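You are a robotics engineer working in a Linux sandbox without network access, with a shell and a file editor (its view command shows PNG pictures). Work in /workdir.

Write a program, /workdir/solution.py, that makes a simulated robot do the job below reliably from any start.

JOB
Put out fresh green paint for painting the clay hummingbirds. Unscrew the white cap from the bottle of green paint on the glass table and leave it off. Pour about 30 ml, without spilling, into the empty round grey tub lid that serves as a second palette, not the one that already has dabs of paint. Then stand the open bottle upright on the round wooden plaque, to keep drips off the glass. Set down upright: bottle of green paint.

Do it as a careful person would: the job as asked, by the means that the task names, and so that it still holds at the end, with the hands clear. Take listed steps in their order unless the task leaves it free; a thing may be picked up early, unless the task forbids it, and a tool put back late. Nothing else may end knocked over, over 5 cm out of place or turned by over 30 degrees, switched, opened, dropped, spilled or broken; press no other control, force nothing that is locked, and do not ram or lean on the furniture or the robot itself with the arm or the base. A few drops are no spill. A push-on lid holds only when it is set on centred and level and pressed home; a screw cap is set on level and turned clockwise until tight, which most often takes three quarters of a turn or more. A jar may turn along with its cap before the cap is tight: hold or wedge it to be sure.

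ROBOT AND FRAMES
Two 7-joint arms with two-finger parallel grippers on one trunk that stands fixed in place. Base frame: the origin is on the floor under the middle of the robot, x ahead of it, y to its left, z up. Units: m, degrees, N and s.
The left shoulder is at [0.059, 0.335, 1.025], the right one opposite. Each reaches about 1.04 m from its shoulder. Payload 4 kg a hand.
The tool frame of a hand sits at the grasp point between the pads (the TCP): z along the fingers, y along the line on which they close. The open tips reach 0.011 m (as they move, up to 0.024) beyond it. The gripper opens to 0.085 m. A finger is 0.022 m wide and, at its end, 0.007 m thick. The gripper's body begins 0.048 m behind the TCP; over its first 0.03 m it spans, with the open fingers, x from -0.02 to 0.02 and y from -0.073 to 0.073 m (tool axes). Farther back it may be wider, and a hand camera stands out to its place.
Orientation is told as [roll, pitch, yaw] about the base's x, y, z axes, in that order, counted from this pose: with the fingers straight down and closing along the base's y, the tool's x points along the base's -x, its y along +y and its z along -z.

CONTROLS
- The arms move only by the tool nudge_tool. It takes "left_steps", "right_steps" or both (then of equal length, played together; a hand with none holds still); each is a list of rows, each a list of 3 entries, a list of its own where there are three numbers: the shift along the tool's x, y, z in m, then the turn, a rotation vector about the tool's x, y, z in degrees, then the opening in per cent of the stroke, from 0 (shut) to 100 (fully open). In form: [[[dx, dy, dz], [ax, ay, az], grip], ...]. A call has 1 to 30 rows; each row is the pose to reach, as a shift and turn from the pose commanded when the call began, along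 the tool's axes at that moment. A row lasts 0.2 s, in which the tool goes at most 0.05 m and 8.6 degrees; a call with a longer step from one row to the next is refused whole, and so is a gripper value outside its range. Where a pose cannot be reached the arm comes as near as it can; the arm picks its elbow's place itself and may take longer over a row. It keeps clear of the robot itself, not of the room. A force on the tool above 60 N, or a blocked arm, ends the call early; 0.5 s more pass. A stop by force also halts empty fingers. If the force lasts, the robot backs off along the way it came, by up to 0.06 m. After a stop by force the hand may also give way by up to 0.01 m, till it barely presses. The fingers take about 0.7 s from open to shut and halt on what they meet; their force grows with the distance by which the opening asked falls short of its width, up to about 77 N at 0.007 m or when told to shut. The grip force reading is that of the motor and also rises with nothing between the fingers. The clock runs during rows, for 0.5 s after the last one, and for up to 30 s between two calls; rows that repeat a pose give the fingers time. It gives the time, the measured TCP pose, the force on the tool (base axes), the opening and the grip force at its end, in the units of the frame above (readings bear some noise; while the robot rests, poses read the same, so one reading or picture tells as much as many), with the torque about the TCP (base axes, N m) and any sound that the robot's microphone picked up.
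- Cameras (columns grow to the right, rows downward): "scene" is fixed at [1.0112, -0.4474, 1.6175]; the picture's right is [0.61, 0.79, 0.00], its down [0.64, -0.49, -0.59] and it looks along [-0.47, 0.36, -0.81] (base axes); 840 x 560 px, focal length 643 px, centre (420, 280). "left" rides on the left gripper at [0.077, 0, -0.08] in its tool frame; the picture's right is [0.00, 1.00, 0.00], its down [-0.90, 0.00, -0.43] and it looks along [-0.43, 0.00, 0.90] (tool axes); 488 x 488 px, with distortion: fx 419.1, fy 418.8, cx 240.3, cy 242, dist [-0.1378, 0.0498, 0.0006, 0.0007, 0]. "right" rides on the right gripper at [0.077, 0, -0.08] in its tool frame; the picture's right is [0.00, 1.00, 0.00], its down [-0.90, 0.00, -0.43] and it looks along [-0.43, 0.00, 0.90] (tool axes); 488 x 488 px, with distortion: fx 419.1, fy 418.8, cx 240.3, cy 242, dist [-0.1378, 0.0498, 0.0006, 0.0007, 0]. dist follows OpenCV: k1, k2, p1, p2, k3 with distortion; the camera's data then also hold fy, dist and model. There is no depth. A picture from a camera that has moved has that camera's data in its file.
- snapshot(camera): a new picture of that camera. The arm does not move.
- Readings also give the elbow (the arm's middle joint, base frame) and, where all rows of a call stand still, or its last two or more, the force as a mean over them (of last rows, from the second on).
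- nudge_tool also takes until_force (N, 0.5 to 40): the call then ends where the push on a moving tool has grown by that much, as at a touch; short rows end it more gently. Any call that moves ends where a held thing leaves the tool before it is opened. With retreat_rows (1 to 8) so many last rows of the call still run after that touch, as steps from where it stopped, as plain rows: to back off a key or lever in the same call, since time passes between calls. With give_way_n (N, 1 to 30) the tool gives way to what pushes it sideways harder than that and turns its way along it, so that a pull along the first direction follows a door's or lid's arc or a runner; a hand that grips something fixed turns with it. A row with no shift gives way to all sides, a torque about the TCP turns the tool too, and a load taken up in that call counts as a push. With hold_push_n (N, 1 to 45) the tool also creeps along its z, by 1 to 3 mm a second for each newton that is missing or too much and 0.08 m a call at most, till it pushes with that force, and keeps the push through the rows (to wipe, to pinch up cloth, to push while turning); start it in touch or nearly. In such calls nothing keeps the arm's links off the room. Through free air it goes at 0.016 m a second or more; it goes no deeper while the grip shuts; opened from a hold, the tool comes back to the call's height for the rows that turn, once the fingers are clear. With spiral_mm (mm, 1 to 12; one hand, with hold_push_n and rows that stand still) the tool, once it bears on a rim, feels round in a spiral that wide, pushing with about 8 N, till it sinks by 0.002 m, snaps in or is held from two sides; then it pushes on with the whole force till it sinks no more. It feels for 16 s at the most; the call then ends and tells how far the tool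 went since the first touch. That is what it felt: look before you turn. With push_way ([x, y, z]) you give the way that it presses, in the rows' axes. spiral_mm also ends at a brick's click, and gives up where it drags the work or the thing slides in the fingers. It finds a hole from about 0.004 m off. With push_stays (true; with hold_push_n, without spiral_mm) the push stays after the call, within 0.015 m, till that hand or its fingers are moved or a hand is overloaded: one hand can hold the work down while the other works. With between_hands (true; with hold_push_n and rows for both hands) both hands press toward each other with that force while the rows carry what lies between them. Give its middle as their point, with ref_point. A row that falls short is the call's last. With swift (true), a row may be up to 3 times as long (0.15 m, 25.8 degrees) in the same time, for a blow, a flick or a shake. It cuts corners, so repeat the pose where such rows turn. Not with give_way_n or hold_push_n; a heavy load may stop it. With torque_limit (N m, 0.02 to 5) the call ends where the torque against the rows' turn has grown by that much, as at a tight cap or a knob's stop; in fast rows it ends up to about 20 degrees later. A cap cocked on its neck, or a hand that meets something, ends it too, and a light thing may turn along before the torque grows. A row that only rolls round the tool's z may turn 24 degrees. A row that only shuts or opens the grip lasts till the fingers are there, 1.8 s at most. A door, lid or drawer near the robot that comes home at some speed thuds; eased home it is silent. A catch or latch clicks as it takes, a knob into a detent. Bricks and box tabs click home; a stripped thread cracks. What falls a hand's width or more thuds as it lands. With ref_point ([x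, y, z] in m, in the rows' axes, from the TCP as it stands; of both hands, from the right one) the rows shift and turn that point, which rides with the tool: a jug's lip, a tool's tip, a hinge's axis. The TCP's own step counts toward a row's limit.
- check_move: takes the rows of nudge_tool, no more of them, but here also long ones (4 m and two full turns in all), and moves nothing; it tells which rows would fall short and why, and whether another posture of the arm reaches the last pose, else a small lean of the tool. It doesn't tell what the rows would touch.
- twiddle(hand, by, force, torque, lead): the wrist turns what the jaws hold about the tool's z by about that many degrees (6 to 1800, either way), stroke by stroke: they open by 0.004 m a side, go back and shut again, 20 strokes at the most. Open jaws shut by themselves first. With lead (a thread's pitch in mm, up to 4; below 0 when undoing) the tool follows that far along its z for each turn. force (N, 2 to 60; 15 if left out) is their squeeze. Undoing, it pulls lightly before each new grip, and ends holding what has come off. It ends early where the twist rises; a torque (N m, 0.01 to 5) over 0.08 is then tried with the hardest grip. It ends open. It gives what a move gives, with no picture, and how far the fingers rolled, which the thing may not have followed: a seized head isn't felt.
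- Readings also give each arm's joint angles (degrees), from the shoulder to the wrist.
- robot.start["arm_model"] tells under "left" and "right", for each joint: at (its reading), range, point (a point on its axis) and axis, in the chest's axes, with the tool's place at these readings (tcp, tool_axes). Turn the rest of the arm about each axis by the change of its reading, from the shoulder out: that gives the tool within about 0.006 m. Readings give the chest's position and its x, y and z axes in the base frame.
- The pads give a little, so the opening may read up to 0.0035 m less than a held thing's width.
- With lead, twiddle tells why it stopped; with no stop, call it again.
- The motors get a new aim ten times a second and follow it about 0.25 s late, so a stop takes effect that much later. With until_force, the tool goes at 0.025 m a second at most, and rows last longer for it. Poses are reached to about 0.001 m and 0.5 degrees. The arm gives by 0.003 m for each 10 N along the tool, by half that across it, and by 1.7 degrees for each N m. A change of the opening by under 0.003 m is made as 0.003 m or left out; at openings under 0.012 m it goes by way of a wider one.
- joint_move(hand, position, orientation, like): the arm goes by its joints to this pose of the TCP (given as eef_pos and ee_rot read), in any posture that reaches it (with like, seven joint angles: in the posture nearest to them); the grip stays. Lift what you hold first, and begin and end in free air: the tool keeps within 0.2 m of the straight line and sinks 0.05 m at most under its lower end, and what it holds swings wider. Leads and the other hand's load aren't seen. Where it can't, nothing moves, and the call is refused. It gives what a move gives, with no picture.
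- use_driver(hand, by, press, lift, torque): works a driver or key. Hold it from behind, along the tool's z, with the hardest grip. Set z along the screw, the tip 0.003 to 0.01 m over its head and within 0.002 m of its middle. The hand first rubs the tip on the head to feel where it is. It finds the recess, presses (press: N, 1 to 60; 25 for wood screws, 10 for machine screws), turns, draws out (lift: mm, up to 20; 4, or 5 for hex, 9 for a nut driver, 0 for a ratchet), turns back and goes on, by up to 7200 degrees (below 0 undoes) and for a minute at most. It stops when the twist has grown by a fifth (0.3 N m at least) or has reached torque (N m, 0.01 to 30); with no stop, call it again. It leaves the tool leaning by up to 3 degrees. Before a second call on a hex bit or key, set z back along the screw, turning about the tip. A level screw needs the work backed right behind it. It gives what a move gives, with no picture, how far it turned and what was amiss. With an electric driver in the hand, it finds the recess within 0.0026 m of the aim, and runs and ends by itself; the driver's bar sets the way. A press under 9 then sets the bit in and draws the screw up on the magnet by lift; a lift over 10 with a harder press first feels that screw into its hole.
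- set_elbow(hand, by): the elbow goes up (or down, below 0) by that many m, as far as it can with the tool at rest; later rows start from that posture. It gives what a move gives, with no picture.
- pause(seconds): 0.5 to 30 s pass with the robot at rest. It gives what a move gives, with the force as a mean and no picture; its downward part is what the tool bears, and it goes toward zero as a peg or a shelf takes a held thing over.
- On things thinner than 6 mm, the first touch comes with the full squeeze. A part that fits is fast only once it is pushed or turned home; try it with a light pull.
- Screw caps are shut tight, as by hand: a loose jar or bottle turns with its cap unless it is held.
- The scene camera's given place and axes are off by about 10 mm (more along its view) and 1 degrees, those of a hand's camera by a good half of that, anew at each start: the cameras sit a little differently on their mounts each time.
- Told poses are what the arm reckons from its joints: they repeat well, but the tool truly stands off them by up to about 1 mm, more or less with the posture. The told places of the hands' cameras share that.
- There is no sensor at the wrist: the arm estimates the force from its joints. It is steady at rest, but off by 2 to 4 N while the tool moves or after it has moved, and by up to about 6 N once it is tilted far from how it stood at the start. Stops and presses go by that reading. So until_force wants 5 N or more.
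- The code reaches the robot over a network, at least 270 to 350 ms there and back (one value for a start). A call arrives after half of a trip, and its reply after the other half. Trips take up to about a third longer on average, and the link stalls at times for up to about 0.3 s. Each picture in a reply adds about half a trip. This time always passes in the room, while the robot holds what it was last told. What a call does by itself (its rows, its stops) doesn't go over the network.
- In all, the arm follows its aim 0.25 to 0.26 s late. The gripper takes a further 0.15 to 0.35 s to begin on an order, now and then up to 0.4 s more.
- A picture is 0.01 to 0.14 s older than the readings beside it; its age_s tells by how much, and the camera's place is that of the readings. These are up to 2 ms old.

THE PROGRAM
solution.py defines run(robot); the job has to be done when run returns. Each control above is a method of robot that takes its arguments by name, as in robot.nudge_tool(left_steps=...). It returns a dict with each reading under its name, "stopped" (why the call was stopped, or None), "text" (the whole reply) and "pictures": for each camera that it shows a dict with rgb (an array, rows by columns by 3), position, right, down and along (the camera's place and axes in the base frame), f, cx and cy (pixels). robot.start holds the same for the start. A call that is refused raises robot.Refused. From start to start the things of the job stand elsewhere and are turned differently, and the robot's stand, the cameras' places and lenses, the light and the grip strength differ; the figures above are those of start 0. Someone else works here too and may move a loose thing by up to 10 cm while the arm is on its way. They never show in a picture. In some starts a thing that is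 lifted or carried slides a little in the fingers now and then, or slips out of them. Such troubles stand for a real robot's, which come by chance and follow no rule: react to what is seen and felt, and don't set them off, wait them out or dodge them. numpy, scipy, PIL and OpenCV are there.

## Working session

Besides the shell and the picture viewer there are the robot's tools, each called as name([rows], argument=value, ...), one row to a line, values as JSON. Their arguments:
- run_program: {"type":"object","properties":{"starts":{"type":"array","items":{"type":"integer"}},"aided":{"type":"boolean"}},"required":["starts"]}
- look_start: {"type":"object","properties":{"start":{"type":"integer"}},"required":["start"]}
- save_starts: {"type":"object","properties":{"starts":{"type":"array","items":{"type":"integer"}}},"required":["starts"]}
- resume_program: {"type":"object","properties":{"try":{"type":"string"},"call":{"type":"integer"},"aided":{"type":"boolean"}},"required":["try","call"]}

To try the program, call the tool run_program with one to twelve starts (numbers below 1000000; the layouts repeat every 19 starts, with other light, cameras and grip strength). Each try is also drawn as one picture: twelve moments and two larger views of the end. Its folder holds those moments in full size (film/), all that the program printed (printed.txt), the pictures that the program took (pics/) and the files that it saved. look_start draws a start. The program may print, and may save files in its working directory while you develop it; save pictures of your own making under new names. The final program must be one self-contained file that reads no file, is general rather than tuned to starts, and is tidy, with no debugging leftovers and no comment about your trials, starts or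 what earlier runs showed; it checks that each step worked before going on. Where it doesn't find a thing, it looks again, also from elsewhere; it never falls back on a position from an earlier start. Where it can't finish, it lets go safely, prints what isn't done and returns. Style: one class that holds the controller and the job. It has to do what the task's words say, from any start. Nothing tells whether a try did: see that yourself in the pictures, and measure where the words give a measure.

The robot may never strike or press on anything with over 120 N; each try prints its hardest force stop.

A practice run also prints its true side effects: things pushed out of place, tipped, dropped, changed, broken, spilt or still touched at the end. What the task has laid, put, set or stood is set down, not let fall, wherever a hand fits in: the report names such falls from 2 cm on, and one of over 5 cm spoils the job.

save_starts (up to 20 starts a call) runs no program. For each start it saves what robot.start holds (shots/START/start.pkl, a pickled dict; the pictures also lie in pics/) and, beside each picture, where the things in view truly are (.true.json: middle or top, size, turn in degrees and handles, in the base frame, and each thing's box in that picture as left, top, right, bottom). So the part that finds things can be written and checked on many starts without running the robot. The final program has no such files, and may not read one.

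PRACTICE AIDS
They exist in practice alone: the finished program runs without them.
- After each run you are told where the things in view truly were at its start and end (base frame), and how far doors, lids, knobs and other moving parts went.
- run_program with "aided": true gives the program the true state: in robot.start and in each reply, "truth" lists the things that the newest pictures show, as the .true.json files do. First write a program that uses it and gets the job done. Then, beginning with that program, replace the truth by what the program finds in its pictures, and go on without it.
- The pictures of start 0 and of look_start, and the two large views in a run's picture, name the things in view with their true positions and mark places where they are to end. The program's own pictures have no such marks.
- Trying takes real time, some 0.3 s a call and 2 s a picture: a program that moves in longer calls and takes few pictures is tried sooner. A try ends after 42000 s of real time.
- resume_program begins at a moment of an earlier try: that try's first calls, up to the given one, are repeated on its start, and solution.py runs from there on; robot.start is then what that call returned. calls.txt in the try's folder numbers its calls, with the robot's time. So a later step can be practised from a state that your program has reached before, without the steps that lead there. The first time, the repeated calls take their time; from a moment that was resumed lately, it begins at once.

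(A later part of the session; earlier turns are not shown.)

run_program(starts=[100,101,102,103,104,105,106,107,108,109,110,111])

```text
start 100: the program ran to its end; ended at 274 s after 132 calls; force stops 0; side effects: none; picture: runs/024_start100/film.png
truly, at the start (base frame, m): bottle of green paint middle [0.674, -0.033, 0.801], turned 139.0 degrees; spare tub lid middle [0.761, 0.254, 0.745], turned -109.0 degrees; round wooden plaque middle [0.81, -0.143, 0.746], turned 156.0 degrees; bottle cap middle [0.674, -0.033, 0.857], turned 139.0 degrees
truly, at the end (base frame, m): bottle of green paint middle [0.807, -0.141, 0.813], turned 143.0 degrees; spare tub lid middle [0.761, 0.254, 0.745], turned -109.0 degrees; round wooden plaque middle [0.81, -0.143, 0.746], turned 156.0 degrees; bottle cap middle [0.908, -0.18, 0.857], turned -100.0 degrees; bottle cap middle [0.905, -0.245, 0.857], turned -80.0 degrees; bottle of orange paint middle [0.908, -0.18, 0.801], turned -100.0 degrees; bottle of yellow paint middle [0.905, -0.245, 0.801], turned -80.0 degrees; bottle cap middle [0.962, -0.235, 0.857], turned -70.0 degrees; bottle of blue paint middle [0.962, -0.235, 0.801], turned -70.0 degrees; wooden stirring stick middle [0.918, 0.239, 0.814], turned 8.0 degrees; bottle cap middle [0.628, 0.17, 0.749], turned -147.0 degrees; brush jar middle [0.93, 0.23, 0.797], turned 0.0 degrees; bare clay hummingbird middle [1.023, 0.13, 0.764], turned -160.0 degrees; turntable plate middle [0.97, -0.43, 0.787], turned to -0.0 degrees (shut 0.0, open 360.0); pot lid middle [0.925, 0.38, 0.787], turned -90.0 degrees; painting turntable middle [0.97, -0.43, 0.76], turned 0.0 degrees
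truly, parts that move: turntable plate turns from 0 (shut) to 360 (open) degrees: -0 at the start, -0 to -0 on the way, -0 at the end
Done, with about 32 ml of paint in the lid.

start 101: the program ran to its end; ended at 280 s after 130 calls; force stops 0; side effects: none; picture: runs/024_start101/film.png
truly, at the start (base frame, m): bottle of green paint middle [0.805, -0.06, 0.801], turned -81.0 degrees; spare tub lid middle [0.804, 0.061, 0.745], turned -9.0 degrees; round wooden plaque middle [0.767, -0.296, 0.746], turned -8.0 degrees; bottle cap middle [0.805, -0.06, 0.857], turned -81.0 degrees
truly, at the end (base frame, m): bottle of green paint middle [0.767, -0.296, 0.813], turned -110.0 degrees; spare tub lid middle [0.804, 0.061, 0.745], turned -9.0 degrees; round wooden plaque middle [0.767, -0.296, 0.746], turned -8.0 degrees; bottle cap middle [0.958, -0.18, 0.857], turned -100.0 degrees; bottle cap middle [0.955, -0.245, 0.857], turned -80.0 degrees; bottle of orange paint middle [0.958, -0.18, 0.801], turned -100.0 degrees; bottle of yellow paint middle [0.955, -0.245, 0.801], turned -80.0 degrees; bottle cap middle [1.012, -0.235, 0.857], turned -70.0 degrees; bottle of blue paint middle [1.012, -0.235, 0.801], turned -70.0 degrees; turntable plate middle [1.02, -0.43, 0.787], turned to -0.0 degrees (shut 0.0, open 360.0); painting turntable middle [1.02, -0.43, 0.76], turned 0.0 degrees; used-up paint tub middle [0.95, -0.555, 0.755], turned 20.0 degrees; wooden stirring stick middle [0.968, 0.239, 0.814], turned 8.0 degrees
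truly, parts that move: turntable plate turns from 0 (shut) to 360 (open) degrees: -0 at the start, -0 to -0 on the way, -0 at the end; ink pad lid turns from 0 (shut) to 180 (open) degrees: -0 at the start, -0 to -0 on the way, -0 at the end
Done, with about 31 ml of paint in the lid.

start 102: the program ran to its end; ended at 259 s after 128 calls; force stops 0; side effects: none; picture: runs/024_start102/film.png
truly, at the start (base frame, m): bottle of green paint middle [0.703, 0.05, 0.801], turned 27.0 degrees; spare tub lid middle [0.808, 0.169, 0.745], turned 88.0 degrees; round wooden plaque middle [0.733, -0.214, 0.746], turned -46.0 degrees; bottle cap middle [0.703, 0.05, 0.857], turned 27.0 degrees
truly, at the end (base frame, m): bottle of green paint middle [0.735, -0.211, 0.813], turned 5.0 degrees; spare tub lid middle [0.808, 0.169, 0.745], turned 88.0 degrees; round wooden plaque middle [0.733, -0.214, 0.746], turned -45.0 degrees; bottle cap middle [0.958, -0.18, 0.857], turned -100.0 degrees; bottle cap middle [0.955, -0.245, 0.857], turned -80.0 degrees; bottle of orange paint middle [0.958, -0.18, 0.801], turned -100.0 degrees; bottle of yellow paint middle [0.955, -0.245, 0.801], turned -80.0 degrees; bottle cap middle [0.676, 0.251, 0.749], turned -16.0 degrees; bottle cap middle [1.012, -0.235, 0.857], turned -70.0 degrees; wooden stirring stick middle [0.968, 0.239, 0.814], turned 8.0 degrees; bottle of blue paint middle [1.012, -0.235, 0.801], turned -70.0 degrees; brush jar middle [0.98, 0.23, 0.797], turned 0.0 degrees
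truly, parts that move: turntable plate turns from 0 (shut) to 360 (open) degrees: -0 at the start, -0 to -0 on the way, -0 at the end
Done, with about 32 ml of paint in the lid.

start 103: the program ran to its end; ended at 915 s after 486 calls; force stops 0; side effects: none; picture: runs/024_start103/film.png
truly, at the start (base frame, m): bottle of green paint middle [0.729, -0.008, 0.801], turned -114.0 degrees; spare tub lid middle [0.78, 0.309, 0.745], turned -56.0 degrees; round wooden plaque middle [0.803, -0.107, 0.746], turned 175.0 degrees; bottle cap middle [0.729, -0.008, 0.857], turned -114.0 degrees; bottle cap middle [0.905, -0.245, 0.857], turned -80.0 degrees
truly, at the end (base frame, m): bottle of green paint middle [0.803, -0.108, 0.813], turned -123.0 degrees; spare tub lid middle [0.78, 0.309, 0.745], turned -56.0 degrees; round wooden plaque middle [0.803, -0.107, 0.746], turned 175.0 degrees; bottle cap middle [0.908, -0.18, 0.857], turned -100.0 degrees; bottle cap middle [0.905, -0.245, 0.857], turned -80.0 degrees; bottle of orange paint middle [0.908, -0.18, 0.801], turned -100.0 degrees; bottle of yellow paint middle [0.905, -0.245, 0.801], turned -80.0 degrees; bottle cap middle [0.629, 0.18, 0.749], turned -169.0 degrees; bottle cap middle [0.962, -0.235, 0.857], turned -70.0 degrees; wooden stirring stick middle [0.918, 0.239, 0.814], turned 8.0 degrees; brush jar middle [0.93, 0.23, 0.797], turned 0.0 degrees; bottle of blue paint middle [0.962, -0.235, 0.801], turned -70.0 degrees; bare clay hummingbird middle [1.023, 0.13, 0.764], turned -160.0 degrees; pot lid middle [0.925, 0.38, 0.787], turned -90.0 degrees; pot of red paint middle [0.925, 0.38, 0.765], turned -90.0 degrees; turntable plate middle [0.97, -0.43, 0.787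], turned to -0.0 degrees (shut 0.0, open 360.0)
truly, parts that move: turntable plate turns from 0 (shut) to 360 (open) degrees: -0 at the start, -0 to -0 on the way, -0 at the end
Setback in pouring the paint (about 0 ml are in the lid): row 1 steps farther than a row can; nothing moved.
Setback in pouring the paint (about 0 ml are in the lid): row 1 steps farther than a row can; nothing moved.
Setback in pouring the paint (about 4 ml are in the lid): row 1 steps farther than a row can; nothing moved.
Done, with about 30 ml of paint in the lid.

start 104: the program ran to its end; ended at 250 s after 121 calls; force stops 0; side effects: none; picture: runs/024_start104/film.png
truly, at the start (base frame, m): bottle of green paint middle [0.68, 0.092, 0.801], turned -62.0 degrees; spare tub lid middle [0.789, -0.045, 0.745], turned -50.0 degrees; round wooden plaque middle [0.754, -0.239, 0.746], turned -133.0 degrees; bottle cap middle [0.68, 0.092, 0.857], turned -62.0 degrees
truly, at the end (base frame, m): bottle of green paint middle [0.754, -0.237, 0.813], turned -91.0 degrees; spare tub lid middle [0.789, -0.045, 0.745], turned -50.0 degrees; round wooden plaque middle [0.754, -0.239, 0.746], turned -133.0 degrees; bottle cap middle [0.908, -0.23, 0.857], turned -100.0 degrees; bottle cap middle [0.905, -0.295, 0.857], turned -80.0 degrees; bottle of orange paint middle [0.908, -0.23, 0.801], turned -100.0 degrees; bottle of yellow paint middle [0.905, -0.295, 0.801], turned -80.0 degrees; bottle cap middle [0.962, -0.285, 0.857], turned -70.0 degrees; bottle of blue paint middle [0.962, -0.285, 0.801], turned -70.0 degrees; bottle cap middle [0.677, 0.23, 0.749], turned -109.0 degrees; wooden stirring stick middle [0.918, 0.189, 0.814], turned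 8.0 degrees; brush jar middle [0.93, 0.18, 0.797], turned 0.0 degrees; turntable plate middle [0.97, -0.48, 0.787], turned to -0.0 degrees (shut 0.0, open 360.0); bare clay hummingbird middle [1.023, 0.08, 0.764], turned -160.0 degrees; painting turntable middle [0.97, -0.48, 0.76], turned 0.0 degrees
truly, parts that move: turntable plate turns from 0 (shut) to 360 (open) degrees: -0 at the start, -0 to -0 on the way, -0 at the end
Done, with about 30 ml of paint in the lid.

start 105: the program ran to its end; ended at 244 s after 131 calls; force stops 0; side effects: none; picture: runs/024_start105/film.png
truly, at the start (base frame, m): bottle of green paint middle [0.633, -0.015, 0.801], turned 151.0 degrees; spare tub lid middle [0.811, 0.03, 0.745], turned -88.0 degrees; round wooden plaque middle [0.667, -0.146, 0.746], turned 7.0 degrees; bottle cap middle [0.633, -0.015, 0.857], turned 151.0 degrees; bottle cap middle [0.908, -0.23, 0.857], turned -100.0 degrees; bottle cap middle [0.905, -0.295, 0.857], turned -80.0 degrees
truly, at the end (base frame, m): bottle of green paint middle [0.666, -0.145, 0.813], turned 137.0 degrees; spare tub lid middle [0.811, 0.03, 0.745], turned -88.0 degrees; round wooden plaque middle [0.667, -0.146, 0.746], turned 7.0 degrees; bottle cap middle [0.65, 0.149, 0.749], turned 120.0 degrees; wooden stirring stick middle [0.918, 0.189, 0.814], turned 8.0 degrees; brush jar middle [0.93, 0.18, 0.797], turned 0.0 degrees; bottle cap middle [0.908, -0.23, 0.857], turned -100.0 degrees; bottle cap middle [0.905, -0.295, 0.857], turned -80.0 degrees; bottle of orange paint middle [0.908, -0.23, 0.801], turned -100.0 degrees; bottle of yellow paint middle [0.905, -0.295, 0.801], turned -80.0 degrees; pot lid middle [0.925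, 0.33, 0.787], turned -90.0 degrees; bare clay hummingbird middle [1.023, 0.08, 0.764], turned -160.0 degrees; bottle cap middle [0.962, -0.285, 0.857], turned -70.0 degrees; pot of red paint middle [0.925, 0.33, 0.765], turned -90.0 degrees
Done, with about 31 ml of paint in the lid.

start 106: the program ran to its end; ended at 269 s after 127 calls; force stops 0; side effects: none; picture: runs/024_start106/film.png
truly, at the start (base frame, m): bottle of green paint middle [0.635, 0.04, 0.801], turned -52.0 degrees; spare tub lid middle [0.733, 0.266, 0.745], turned -73.0 degrees; round wooden plaque middle [0.638, -0.334, 0.746], turned 116.0 degrees; bottle cap middle [0.635, 0.04, 0.857], turned -52.0 degrees
truly, at the end (base frame, m): bottle of green paint middle [0.636, -0.334, 0.813], turned -34.0 degrees; spare tub lid middle [0.733, 0.266, 0.745], turned -73.0 degrees; round wooden plaque middle [0.638, -0.334, 0.746], turned 116.0 degrees; bottle cap middle [0.855, -0.295, 0.857], turned -80.0 degrees; bottle of yellow paint middle [0.855, -0.295, 0.801], turned -80.0 degrees; bottle cap middle [0.858, -0.23, 0.857], turned -100.0 degrees; bottle of orange paint middle [0.858, -0.23, 0.801], turned -100.0 degrees; bottle cap middle [0.912, -0.285, 0.857], turned -70.0 degrees; bottle of blue paint middle [0.912, -0.285, 0.801], turned -70.0 degrees; turntable plate middle [0.92, -0.48, 0.787], turned to -0.0 degrees (shut 0.0, open 360.0); used-up paint tub middle [0.85, -0.605, 0.755], turned 20.0 degrees; painting turntable middle [0.92, -0.48, 0.76], turned 0.0 degrees; bottle cap middle [0.597, 0.169, 0.749], turned -100.0 degrees
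truly, parts that move: turntable plate turns from 0 (shut) to 360 (open) degrees: -0 at the start, -0 to -0 on the way, -0 at the end
Done, with about 31 ml of paint in the lid.

start 107: the program ran to its end; ended at 256 s after 139 calls; force stops 0; side effects: none; picture: runs/024_start107/film.png
truly, at the start (base frame, m): bottle of green paint middle [0.861, -0.253, 0.801], turned 126.0 degrees; spare tub lid middle [0.92, 0.008, 0.745], turned 7.0 degrees; round wooden plaque middle [0.735, -0.126, 0.746], turned -110.0 degrees
truly, at the end (base frame, m): bottle of green paint middle [0.736, -0.125, 0.813], turned 121.0 degrees; spare tub lid middle [0.92, 0.008, 0.745], turned 7.0 degrees; round wooden plaque middle [0.735, -0.126, 0.746], turned -110.0 degrees; wooden stirring stick middle [0.968, 0.189, 0.814], turned 8.0 degrees; bottle cap middle [0.958, -0.23, 0.857], turned -100.0 degrees; brush jar middle [0.98, 0.18, 0.797], turned 0.0 degrees; bottle cap middle [0.955, -0.295, 0.857], turned -80.0 degrees; bottle of orange paint middle [0.958, -0.23, 0.801], turned -100.0 degrees; bottle of yellow paint middle [0.955, -0.295, 0.801], turned -80.0 degrees; bottle cap middle [1.012, -0.285, 0.857], turned -70.0 degrees; bottle of blue paint middle [1.012, -0.285, 0.801], turned -70.0 degrees; bare clay hummingbird middle [1.073, 0.08, 0.764], turned -160.0 degrees
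truly, parts that move: turntable plate turns from 0 (shut) to 360 (open) degrees: -0 at the start, -0 to -0 on the way, -0 at the end; ink pad lid turns from 0 (shut) to 180 (open) degrees: -0 at the start, -0 to -0 on the way, -0 at the end
Done, with about 31 ml of paint in the lid.

start 108: the program ran to its end; ended at 311 s after 161 calls; force stops 0; side effects: none; picture: runs/024_start108/film.png
truly, at the start (base frame, m): bottle of green paint middle [0.829, 0.019, 0.801], turned 12.0 degrees; spare tub lid middle [0.684, 0.306, 0.745], turned -77.0 degrees; round wooden plaque middle [0.806, -0.394, 0.746], turned -127.0 degrees; bottle cap middle [0.829, 0.019, 0.857], turned 12.0 degrees; wooden stirring stick middle [0.918, 0.239, 0.814], turned 8.0 degrees
truly, at the end (base frame, m): bottle of green paint middle [0.808, -0.393, 0.813], turned -20.0 degrees; spare tub lid middle [0.684, 0.306, 0.745], turned -77.0 degrees; round wooden plaque middle [0.806, -0.394, 0.746], turned -127.0 degrees; bottle cap middle [0.908, -0.18, 0.857], turned -100.0 degrees; bottle cap middle [0.905, -0.245, 0.857], turned -80.0 degrees; bottle cap middle [0.962, -0.235, 0.857], turned -70.0 degrees; bottle of orange paint middle [0.908, -0.18, 0.801], turned -100.0 degrees; bottle of yellow paint middle [0.905, -0.245, 0.801], turned -80.0 degrees; turntable plate middle [0.97, -0.43, 0.787], turned to -0.0 degrees (shut 0.0, open 360.0); bottle of blue paint middle [0.962, -0.235, 0.801], turned -70.0 degrees; used-up paint tub middle [0.9, -0.555, 0.755], turned 20.0 degrees; painting turntable middle [0.97, -0.43, 0.76], turned 0.0 degrees
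truly, parts that move: turntable plate turns from 0 (shut) to 360 (open) degrees: -0 at the start, -0 to -0 on the way, -0 at the end; ink pad lid turns from 0 (shut) to 180 (open) degrees: -0 at the start, -0 to -0 on the way, -0 at the end
Setback in standing the bottle on the plaque: the bottle has slid in the fingers.
Done, with about 30 ml of paint in the lid.

start 109: the program ran to its end; ended at 274 s after 139 calls; force stops 0; side effects: none; picture: runs/024_start109/film.png
truly, at the start (base frame, m): bottle of green paint middle [0.744, -0.102, 0.801], turned -167.0 degrees; spare tub lid middle [0.7, 0.334, 0.745], turned -51.0 degrees; round wooden plaque middle [0.794, -0.383, 0.746], turned 4.0 degrees; bottle cap middle [0.744, -0.102, 0.857], turned -167.0 degrees
truly, at the end (base frame, m): bottle of green paint middle [0.792, -0.381, 0.813], turned 176.0 degrees; spare tub lid middle [0.7, 0.334, 0.745], turned -51.0 degrees; round wooden plaque middle [0.794, -0.383, 0.746], turned 4.0 degrees; bottle cap middle [0.908, -0.23, 0.857], turned -100.0 degrees; bottle cap middle [0.905, -0.295, 0.857], turned -80.0 degrees; bottle of yellow paint middle [0.905, -0.295, 0.801], turned -80.0 degrees; bottle of orange paint middle [0.908, -0.23, 0.801], turned -100.0 degrees; bottle cap middle [0.962, -0.285, 0.857], turned -70.0 degrees; bottle of blue paint middle [0.962, -0.285, 0.801], turned -70.0 degrees; turntable plate middle [0.97, -0.48, 0.787], turned to -0.0 degrees (shut 0.0, open 360.0); painting turntable middle [0.97, -0.48, 0.76], turned 0.0 degrees; used-up paint tub middle [0.9, -0.605, 0.755], turned 20.0 degrees; bottle cap middle [0.688, 0.15, 0.749], turned 155.0 degrees
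truly, parts that move: turntable plate turns from 0 (shut) to 360 (open) degrees: -0 at the start, -0 to -0 on the way, -0 at the end; ink pad lid turns from 0 (shut) to 180 (open) degrees: -0 at the start, -0 to -0 on the way, -0 at the end
Done, with about 29 ml of paint in the lid.

start 110: the program ran to its end; ended at 280 s after 131 calls; force stops 0; side effects: none; picture: runs/024_start110/film.png
truly, at the start (base frame, m): bottle of green paint middle [0.846, -0.095, 0.801], turned 171.0 degrees; spare tub lid middle [0.792, 0.241, 0.745], turned 179.0 degrees; round wooden plaque middle [0.801, -0.277, 0.746], turned -88.0 degrees
truly, at the end (base frame, m): bottle of green paint middle [0.803, -0.276, 0.813], turned 169.0 degrees; spare tub lid middle [0.792, 0.241, 0.745], turned 179.0 degrees; round wooden plaque middle [0.801, -0.277, 0.746], turned -88.0 degrees; bottle cap middle [0.958, -0.13, 0.857], turned -100.0 degrees; bottle cap middle [0.955, -0.195, 0.857], turned -80.0 degrees; bottle of yellow paint middle [0.955, -0.195, 0.801], turned -80.0 degrees; bottle of orange paint middle [0.958, -0.13, 0.801], turned -100.0 degrees; bottle cap middle [1.012, -0.185, 0.857], turned -70.0 degrees; bottle of blue paint middle [1.012, -0.185, 0.801], turned -70.0 degrees; turntable plate middle [1.02, -0.38, 0.787], turned to -0.0 degrees (shut 0.0, open 360.0); used-up paint tub middle [0.95, -0.505, 0.755], turned 20.0 degrees; painting turntable middle [1.02, -0.38, 0.76], turned 0.0 degrees; bottle cap middle [0.676, 0.259, 0.749], turned 143.0 degrees
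truly, parts that move: turntable plate turns from 0 (shut) to 360 (open) degrees: -0 at the start, -0 to -0 on the way, -0 at the end; ink pad lid turns from 0 (shut) to 180 (open) degrees: -0 at the start, -0 to -0 on the way, -0 at the end
Done, with about 29 ml of paint in the lid.

start 111: the program ran to its end; ended at 282 s after 143 calls; force stops 0; side effects: none; picture: runs/024_start111/film.png
truly, at the start (base frame, m): bottle of green paint middle [0.814, -0.004, 0.801], turned -150.0 degrees; spare tub lid middle [0.772, 0.219, 0.745], turned 35.0 degrees; round wooden plaque middle [0.69, -0.172, 0.746], turned 49.0 degrees; bottle cap middle [0.814, -0.004, 0.857], turned -150.0 degrees; bottle cap middle [0.905, -0.195, 0.857], turned -80.0 degrees; bottle cap middle [0.908, -0.13, 0.857], turned -100.0 degrees
truly, at the end (base frame, m): bottle of green paint middle [0.691, -0.169, 0.813], turned -175.0 degrees; spare tub lid middle [0.772, 0.219, 0.745], turned 35.0 degrees; round wooden plaque middle [0.69, -0.172, 0.746], turned 49.0 degrees; bottle cap middle [0.644, 0.21, 0.749], turned 163.0 degrees; bottle cap middle [0.908, -0.13, 0.857], turned -100.0 degrees; bottle cap middle [0.905, -0.195, 0.857], turned -80.0 degrees; bottle of yellow paint middle [0.905, -0.195, 0.801], turned -80.0 degrees; bottle of orange paint middle [0.908, -0.13, 0.801], turned -100.0 degrees; bottle cap middle [0.962, -0.185, 0.857], turned -70.0 degrees; wooden stirring stick middle [0.918, 0.289, 0.814], turned 8.0 degrees; bottle of blue paint middle [0.962, -0.185, 0.801], turned -70.0 degrees; brush jar middle [0.93, 0.28, 0.797], turned 0.0 degrees
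truly, parts that move: turntable plate turns from 0 (shut) to 360 (open) degrees: -0 at the start, -0 to -0 on the way, -0 at the end
Done, with about 31 ml of paint in the lid.
```

```bash
cd /workdir && cmp solution.py dev/final2.py && ls src && cat runs/024_start103/printed.txt && cut -c1-170 runs/024_start103/calls.txt | sed -n 55,200p
```

```text
00_head.py
05_init.py
10_camera.py
12_fit.py
14_find.py
20_motion.py
30_bottle.py
40_job.py
90_run.py
Setback in pouring the paint (about 0 ml are in the lid): row 1 steps farther than a row can; nothing moved.
Setback in pouring the paint (about 0 ml are in the lid): row 1 steps farther than a row can; nothing moved.
Setback in pouring the paint (about 4 ml are in the lid): row 1 steps farther than a row can; nothing moved.
Done, with about 30 ml of paint in the lid.
55 156.9 s joint_move
56 159.0 s nudge_tool
57 162.3 s nudge_tool
58 162.7 s snapshot
59 163.3 s snapshot
60 164.1 s snapshot
61 167.0 s nudge_tool
62 167.4 s snapshot
63 168.2 s snapshot
64 170.4 s nudge_tool
65 170.7 s snapshot
66 171.5 s snapshot
67 172.9 s nudge_tool
68 173.2 s snapshot
69 174.0 s snapshot
70 175.6 s nudge_tool
71 176.0 s snapshot
72 176.8 s snapshot
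73 179.0 s nudge_tool
74 179.4 s snapshot
75 180.1 s snapshot
76 182.3 s nudge_tool
77 182.7 s snapshot
78 183.4 s snapshot
79 185.5 s nudge_tool
80 185.8 s snapshot
81 186.6 s snapshot
82 189.0 s nudge_tool
83 190.0 s nudge_tool
84 192.1 s nudge_tool
85 195.4 s nudge_tool
86 195.8 s snapshot
87 198.2 s nudge_tool
88 198.5 s snapshot
89 200.3 s nudge_tool
90 203.1 s nudge_tool
91 203.5 s snapshot
92 205.5 s nudge_tool
93 207.5 s nudge_tool
94 209.8 s nudge_tool
95 211.2 s nudge_tool
96 214.6 s joint_move
97 220.1 s joint_move
98 220.5 s snapshot
99 224.2 s joint_move
100 227.9 s joint_move
101 229.6 s nudge_tool
102 229.9 s snapshot
103 232.1 s nudge_tool
104 232.5 s snapshot
105 234.4 s nudge_tool
106 234.8 s snapshot
107 236.7 s nudge_tool
108 237.1 s snapshot
109 239.2 s nudge_tool
110 239.5 s snapshot
111 242.2 s nudge_tool
112 242.5 s snapshot
113 243.4 s snapshot
114 245.5 s nudge_tool
115 245.8 s snapshot
116 249.1 s nudge_tool
117 249.5 s snapshot
118 254.8 s joint_move
119 256.9 s nudge_tool
120 260.1 s nudge_tool
121 260.4 s snapshot
122 261.2 s snapshot
123 262.0 s snapshot
124 265.6 s nudge_tool
125 265.9 s snapshot
126 266.7 s snapshot
127 268.8 s nudge_tool
128 269.1 s snapshot
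129 269.9 s snapshot
130 271.9 s nudge_tool
131 272.3 s snapshot
132 273.1 s snapshot
133 275.1 s nudge_tool
134 275.4 s snapshot
135 276.2 s snapshot
136 278.2 s nudge_tool
137 278.6 s snapshot
138 279.4 s snapshot
139 282.0 s nudge_tool
140 282.3 s snapshot
141 283.2 s snapshot
142 285.8 s nudge_tool
143 286.1 s snapshot
144 286.9 s snapshot
145 288.9 s nudge_tool
146 289.3 s snapshot
147 290.1 s snapshot
148 292.4 s nudge_tool
149 292.8 s snapshot
150 294.2 s nudge_tool
151 301.1 s pause
152 301.4 s snapshot
153 307.4 s nudge_tool
154 308.5 s nudge_tool
155 310.6 s nudge_tool
156 313.1 s nudge_tool
157 313.5 s snapshot
158 315.3 s nudge_tool
159 318.2 s nudge_tool
160 318.6 s snapshot
161 320.8 s nudge_tool
162 322.8 s nudge_tool
163 325.1 s nudge_tool
164 327.3 s nudge_tool
165 331.2 s joint_move
166 336.8 s joint_move
167 337.1 s snapshot
168 341.0 s joint_move
169 344.7 s joint_move
170 346.9 s nudge_tool
171 347.3 s snapshot
172 349.4 s nudge_tool
173 349.9 s snapshot
174 351.8 s nudge_tool
175 352.2 s snapshot
176 354.2 s nudge_tool
177 354.6 s snapshot
178 356.7 s nudge_tool
179 357.0 s snapshot
180 359.6 s nudge_tool
181 359.9 s snapshot
182 361.0 s snapshot
183 363.1 s nudge_tool
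184 363.5 s snapshot
185 366.4 s nudge_tool
186 366.8 s snapshot
187 372.2 s joint_move
188 374.2 s nudge_tool
189 377.6 s nudge_tool
190 377.9 s snapshot
191 378.6 s snapshot
192 379.5 s snapshot
193 382.3 s nudge_tool
194 382.7 s snapshot
195 383.5 s snapshot
196 385.5 s nudge_tool
197 385.9 s snapshot
198 386.7 s snapshot
199 388.6 s nudge_tool
200 389.0 s snapshot
```

```bash
cd /workdir && cat src/05*.py src/1*.py
```

```text
    """Sees, plans and moves. One hand holds the bottle, the other unscrews the cap and watches."""

    def __init__(self, robot):
        self.robot, self.state = robot, robot.start
        self.grips = dict.fromkeys(OTHER, OPEN)
        self.shoulders = {hand: np.add(robot.start["arm_model"][hand]["point"][1], robot.start["chest position"])
                          for hand in OTHER}
        self.gains = {camera: self.white_balance(picture) for camera, picture in robot.start["pictures"].items()}
        self.holder, self.in_hand, self.lifted, self.tilt = None, None, False, 0.0
        self.capped, self.pouring, self.poured, self.stood = True, False, False, False
        self.front, self.millilitres = None, 0.0
        self.start_belief()

    # ----------------------------------------------------------------- cameras

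    def look(self, camera):
        return self.view_of(camera, self.robot.snapshot(camera=camera)["pictures"][camera])

    @staticmethod
    def white_balance(picture):
        """The gains that give the wooden floor, the warmest large surface in a picture, its own colour."""
        _, warmth, greenness = tones(cv2.GaussianBlur(np.asarray(picture["rgb"], np.float32), (0, 0), 2))
        low, high = np.percentile(warmth, (85, 95))
        floor = (warmth >= low) & (warmth <= high)
        warm = np.clip(warmth[floor].mean() - FLOOR[0], -0.25, 0.25)
        green = np.clip(greenness[floor].mean() - FLOOR[1], -0.04, 0.04)
        return np.exp([green / 3 - warm / 2, -2 * green / 3, green / 3 + warm / 2]).astype(np.float32)

    def view_of(self, camera, picture):
        """A balanced and smoothed picture with its camera's data."""
        axes = np.column_stack([picture[key] for key in ("right", "down", "along")])
        rgb = cv2.GaussianBlur(np.asarray(picture["rgb"], np.float32) * self.gains[camera], (0, 0), 0.9)
        return {"camera": camera, "rgb": rgb, "light": np.median(tones(rgb[::4, ::4])[0]),
                "eye": np.array(picture["position"], float), "axes": Rotation.from_matrix(axes).as_matrix(),
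                "focal": np.array([picture["f"], picture.get("fy", picture["f"])]),
                "centre": np.array([picture["cx"], picture["cy"]]), "dist": picture.get("dist", np.zeros(5))}

    def mounted(self, view):
        """The place and the axes of a view's camera, corrected by what is known of its mount."""
        mount = self.belief[self.slots[view["camera"]]]
        return view["eye"] + view["axes"] @ mount[:3], view["axes"] @ Rotation.from_rotvec(mount[3:]).as_matrix()

    def project(self, view, points):
        eye, axes = self.mounted(view)
        local = (points - eye) @ axes
        x, y = np.moveaxis(local[..., :2] / np.maximum(local[..., 2:], 1e-3), -1, 0).clip(-2, 2)
        k1, k2, p1, p2, k3 = view["dist"]
        r2 = x * x + y * y
        gain = 1 + r2 * (k1 + r2 * (k2 + r2 * k3))
        bent = (x * gain + 2 * p1 * x * y + p2 * (r2 + 2 * x * x), y * gain + 2 * p2 * x * y + p1 * (r2 + 2 * y * y))
        return np.stack(bent, -1) * view["focal"] + view["centre"]

    @staticmethod
    def sample(view, pixels):
        """The colours at the pixels, NaN outside the picture."""
        flat = pixels.reshape(-1, 2).astype(np.float32)
        padded = np.pad(flat, ((0, -len(flat) % 1024), (0, 0))).reshape(-1, 1024, 2)
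        colours = cv2.remap(view["rgb"], padded, None, cv2.INTER_LINEAR, borderValue=(np.nan,) * 3)
        return colours.reshape(-1, 3)[:len(flat)].reshape(pixels.shape[:-1] + (3,))

    def colours_at(self, view, points):
        return self.sample(view, self.project(view, points))

    def find_front(self, views):
        """The x of the dark bar that runs under the front of the glass, or None."""
        xs = np.arange(0.45, 0.90, 0.004)
        strips = []
        for view in views:
            x, y = np.meshgrid(xs, view["eye"][1] + np.arange(-0.2, 0.2, 0.004), indexing="ij")
            strips.append(self.colours_at(view, np.stack([x, y, np.full_like(x, TABLE - 0.012)], -1))[..., 0])
        red = np.log(np.median(np.nan_to_num(np.hstack(strips), nan=255.0), axis=1) + 12)
        depth = np.median(red) - np.convolve(red, np.ones(7) / 7, "valid")
        return float(xs[3 + depth.argmax()]) if depth.max() > 0.25 else None

    # ---------------------------------------------------------------- outlines

    def outline(self, view, parts, foot, axes):
        """The visible edge points of a round thing in its own axes, and their normals in the picture."""
        points, normals, hulls = [], [], []
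        for part in reversed(parts):
            local = np.vstack([ring(radius, height, 48) for radius, height in part])
            pixels = self.project(view, foot + local @ axes.T).astype(np.float32)
            order = cv2.convexHull(pixels, returnPoints=False).ravel()
            loop = np.append(order, order[0])
            sides = np.diff(pixels[loop], axis=0)
            lengths = np.linalg.norm(sides, axis=1) + 1e-6
            ends = np.cumsum(lengths)
            stations = np.arange(0, ends[-1], max(ends[-1] / 90, 2.0))
            side = np.searchsorted(ends, stations)
            share = (1 - (ends[side] - stations) / lengths[side])[:, None]
            edge = pixels[loop[side]] + share * sides[side]
            shown = [all(cv2.pointPolygonTest(hull, (float(u), float(v)), True) < -1.5 for hull in hulls)
                     for u, v in edge]
            points.append((local[loop[side]] * (1 - share) + local[loop[side + 1]] * share)[shown])
            normals.append((sides[side][:, ::-1] * [1, -1] / lengths[side, None])[shown])
            hulls.append(pixels[order])
        return np.vstack(points), np.vstack(normals)

    def edge_strength(self, view, pixels, normals, width):
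        step = self.sample(view, pixels + width * normals) - self.sample(view, pixels - width * normals)
        return np.linalg.norm(step, axis=-1) / np.exp(view["light"])

    def fit_outline(self, view, parts, foot, axes, motions):
        """Lays an outline on the picture's edges by an ever narrower random search.

        Each motion is a shift of the foot and a turn in degrees about it: the first reach of the search.
        Returns the foot, the axes and the share of the outline that is seen.
        """
        chance, spread = np.random.default_rng(0), 0.6 * np.eye(len(motions))
        for _ in range(3 * len(motions)):
            points, normals = self.outline(view, parts, foot, axes)
            trials = np.vstack([np.zeros(len(motions)), chance.standard_normal((250, len(motions))) @ spread.T])
            steps = trials @ motions
            turned = Rotation.from_rotvec(steps[:, 3:], degrees=True).as_matrix() @ axes
            pixels = self.project(view, (foot + steps[:, :3])[:, None] + points @ turned.transpose(0, 2, 1))
            width = np.clip(np.abs(pixels - pixels[0]).mean() / 2.5, 1.2, 8.0)
            strength = np.nan_to_num(self.edge_strength(view, pixels, normals, width))
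            best = np.argsort(-np.sqrt(strength.clip(0, 1.5)).mean(1))[:20]
            foot, axes = foot + steps[best[0], :3], turned[best[0]]
            scatter = trials[best] - trials[best[0]]
            spread = np.linalg.cholesky(scatter.T @ scatter / len(best) + 0.05 * spread @ spread.T)
        return foot, axes, self.support(view, parts, foot, axes)

    def support(self, view, parts, foot, axes):
        """The share of an outline that lies on an edge."""
        points, normals = self.outline(view, parts, foot, axes)
        pixels = self.project(view, foot + points @ axes.T)
        offsets = np.arange(-4, 4.1, 1.0)[:, None, None]
        strength = np.nan_to_num(self.edge_strength(view, pixels + offsets * normals, normals, 1.2))
        across = strength[3:6].max(0)
        along = self.edge_strength(view, pixels, normals[:, ::-1] * [1, -1], 1.2)
        on_edge = (across > 0.05) & (across > 3 * along) & (across > 1.3 * np.minimum(strength[0], strength[-1]))
        return float(np.mean(on_edge & (across >= 0.9 * strength[1:-1].max(0))))

    def parts_of(self, thing):
        return BODY + (CAP if self.capped else NECK) if thing == "bottle" else OUTLINES[thing]

    def fit_standing(self, view, thing, foot, reach=0.012):
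        """Fits an upright thing near foot: across the line of sight and, by its size, along it."""
        parts = self.parts_of(thing)
        ray = foot + parts[-1][-1][1] * UP - self.mounted(view)[0]
        across = unit(np.cross(ray, view["axes"][:, 1]))
        shifts = (reach * across, reach * unit(np.cross(ray, across)), 0.06 * ray)
        foot, _, support = self.fit_outline(view, parts, foot, np.eye(3), [[*shift, 0, 0, 0] for shift in shifts])
        return foot, support

    # ------------------------------------------------- places and camera mounts

    def start_belief(self):
        """Sets up a Kalman filter over the errors of the camera mounts and the places of the things."""
        self.slots = {name: slice(6 * i, 6 * i + 6) for i, name in enumerate(("left", "right", "scene"))}
        self.slots.update({name: slice(18 + 2 * i, 20 + 2 * i) for i, name in enumerate(RADIUS)})
        self.belief = np.zeros(18 + 2 * len(RADIUS))
        sigmas = ([0.0035] * 3 + [0.006] * 3) * 2 + [0.008] * 3 + [0.012] * 3 + [1.0] * 2 * len(RADIUS)
        self.spread = np.diag(np.square(sigmas))
        self.heights = {}

    @property
    def places(self):
        """The foot of each thing that has been found."""
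        return {thing: at_height(self.belief[self.slots[thing]], z) for thing, z in self.heights.items()}

    def assume(self, thing, foot, sigma=0.1):
        """Forgets what was seen of a thing's place and takes it to be near foot."""
        slot = self.slots[thing]
        self.belief[slot], self.heights[thing] = foot[:2], foot[2]
        self.spread[slot, :] = self.spread[:, slot] = 0
        self.spread[slot, slot] = np.eye(2) * sigma ** 2

    def note(self, view, thing, foot):
        """Takes in a sighting, unless its height is amiss. One that contradicts the earlier ones replaces them."""
        ray = foot + self.parts_of(thing)[-1][-1][1] * UP - self.mounted(view)[0]
        model = np.zeros((3, len(self.belief)))
        model[:2, self.slots[thing]] = np.eye(2)
        model[:, self.slots[view["camera"]]] = np.hstack([-view["axes"], np.cross(ray, view["axes"].T).T])
        noise = np.eye(3) * (0.0007 + 0.002 * np.linalg.norm(ray)) ** 2 + np.outer(ray, ray) * 0.02 ** 2
        doubt = model @ self.spread @ model.T + noise
        on_plaque = thing == "bottle" and "plaque" in self.places and apart(foot, self.places["plaque"]) < 0.035
        height = TABLE + on_plaque * PLAQUE_HEIGHT
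        if (foot[2] - height) ** 2 > 16 * doubt[2, 2]:
            return False
        miss = foot - at_height(self.belief[self.slots[thing]], height)
        if self.heights.get(thing) != height or miss @ np.linalg.solve(doubt, miss) > 20:
            self.assume(thing, at_height(foot, height))
        gain = self.spread @ model.T @ np.linalg.inv(model @ self.spread @ model.T + noise)
        self.belief += gain @ (foot - self.places[thing])
        self.spread -= gain @ model @ self.spread
        return True

    # ----------------------------------------------------------------- finding

    def share_of(self, view, points, colour):
        """The share of the points, along the last axis but one, that show a colour."""
        middle, tolerance = COLOURS[colour]
        seen = np.stack(tones(self.colours_at(view, points)), -1) - [view["light"], 0, 0]
        return np.nan_to_num(ramp(np.abs(seen - middle) / tolerance, 1.6, 1.0).prod(-1)).mean(-1)

    def likeness(self, view, thing, feet):
        """From 0 to 1: how well the colours agree with the thing standing at each of the feet."""
        feet = feet[:, None]
        if thing != "bottle":
            radius, colour = RADIUS[thing], "grey" if thing == "lid" else "wood"
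            height = OUTLINES[thing][-1][-1][1]
            inside = np.vstack([ring(radius * share, height, int(16 * share + 0.5)) for share in (0.3, 0.6, 0.85)])
            around = self.share_of(view, feet + ring(radius + 0.009, height / 2, 16), colour)
            share = self.share_of(view, feet + inside, colour)
            if thing == "lid" and self.pouring:
                share = share + self.share_of(view, feet + inside, "paint")
            return share * (1 - 0.7 * around)
        facing = np.arctan2(*(view["eye"] - feet)[..., 1::-1].T).T + np.linspace(-1, 1, 7)
        outward = np.stack([np.cos(facing), np.sin(facing), 0 * facing], -1)
        shoulder = self.share_of(view, feet + 0.021 * outward + 0.092 * UP, "pale green")
        label = self.share_of(view, feet + 0.023 * outward + 0.070 * UP, "label")
        if self.capped:
            top = self.share_of(view, feet + ring(0.008, 0.127, 7), "white")
        else:
            top = self.share_of(view, feet + 0.0105 * outward + 0.114 * UP, "pale green")
        return shoulder * (0.4 + 0.6 * label) * (0.2 + 0.8 * top)

    def search(self, view, thing):
        """The foot of a thing as a picture shows it, or None."""
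        known = self.places.get(thing)
        middle, span = ([0.78, 0, TABLE], (0.27, 0.58)) if known is None else (known, (0.25, 0.25))
        x, y = np.meshgrid(np.arange(-span[0], span[0], 0.005), np.arange(-span[1], span[1], 0.005))
        feet = middle + np.column_stack([x.ravel(), y.ravel(), np.zeros(x.size)])
        scores = self.likeness(view, thing, feet)
        starts = [] if known is None else [known]
        while len(starts) < 4 and scores.max() > 0.3:
            distances = apart(feet, feet[scores.argmax()])
            starts.append(np.average(feet, axis=0, weights=scores ** 6 * (distances < 0.02)))
            scores[distances < 0.04] = 0
        found = [(-1.0, None)]
        for start in starts:
            foot, support = self.fit_standing(view, thing, start)
            score = support * self.likeness(view, thing, foot[None])[0]
            in_place = known is not None and apart(foot, known) < 0.015 and support > 0.46
            if (score > SURE[thing] or in_place) and abs(foot[2] - TABLE) < 0.06:
                found.append((score, foot))
        return max(found, key=lambda option: option[0])[1]

    def sight(self, view, thing):
        """Looks for a thing in a picture and notes its place. Returns whether it is there."""
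        foot = self.search(view, thing)
        return foot is not None and self.note(view, thing, foot)

    def overlook(self, hand, target):
        """A picture of a place on the table from well above it."""
        heading = 0.7 * bearing(target - self.shoulders[hand])
        poses = [self.camera_pose(target, heading, *how) for how in ((62, 0.48), (52, 0.52), (42, 0.62), (35, 0.75))]
        self.travel(hand, *min(poses, key=lambda pose: self.strain(hand, [pose])))
        return self.look(hand)

    def find(self, thing):
        """Looks for a thing where it was last seen, then with the scene camera, then all over the table."""
        free = [hand for hand in OTHER if hand != self.holder]

        def seen_at(target):
            hand = min(free, key=lambda hand: apart(target, self.shoulders[hand]))
            return self.sight(self.overlook(hand, target), thing)

        if thing in self.places and seen_at(self.places[thing]):
            return
        self.heights.pop(thing, None)
        for x, y in ((0.75, 0.0), (0.75, -0.3), (0.75, 0.3), (0.9, 0.15), (0.9, -0.15)):
            if self.sight(self.look("scene"), thing) and seen_at(self.places[thing]):
                return
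            self.heights.pop(thing, None)
            if seen_at(np.array([x, y, TABLE])):
                return
        raise RuntimeError(f"the {thing} is not found")

    def puddle_area(self, view):
        """The area of the paint in the lid in cm2. Its hull takes in what reflections wash out."""
        steps = np.arange(-0.06, 0.0601, 0.0005)
        x, y = np.meshgrid(steps, steps)
        colours = self.colours_at(view, self.places["lid"] + np.stack([x, y, np.full_like(x, 0.003)], -1))
        green = np.nan_to_num(tones(colours)[2]) * (np.hypot(x, y) < 0.06)
        brush = cv2.getStructuringElement(cv2.MORPH_ELLIPSE, (15, 15))
        paint = cv2.morphologyEx((green > 0.16).astype(np.uint8), cv2.MORPH_OPEN, brush)
        patches = cv2.findContours(paint, cv2.RETR_EXTERNAL, cv2.CHAIN_APPROX_NONE)[0]
        if not patches or green[paint > 0].max() < 0.45:
            return 0.0
        return cv2.contourArea(cv2.convexHull(max(patches, key=cv2.contourArea))) * 0.05 ** 2
```

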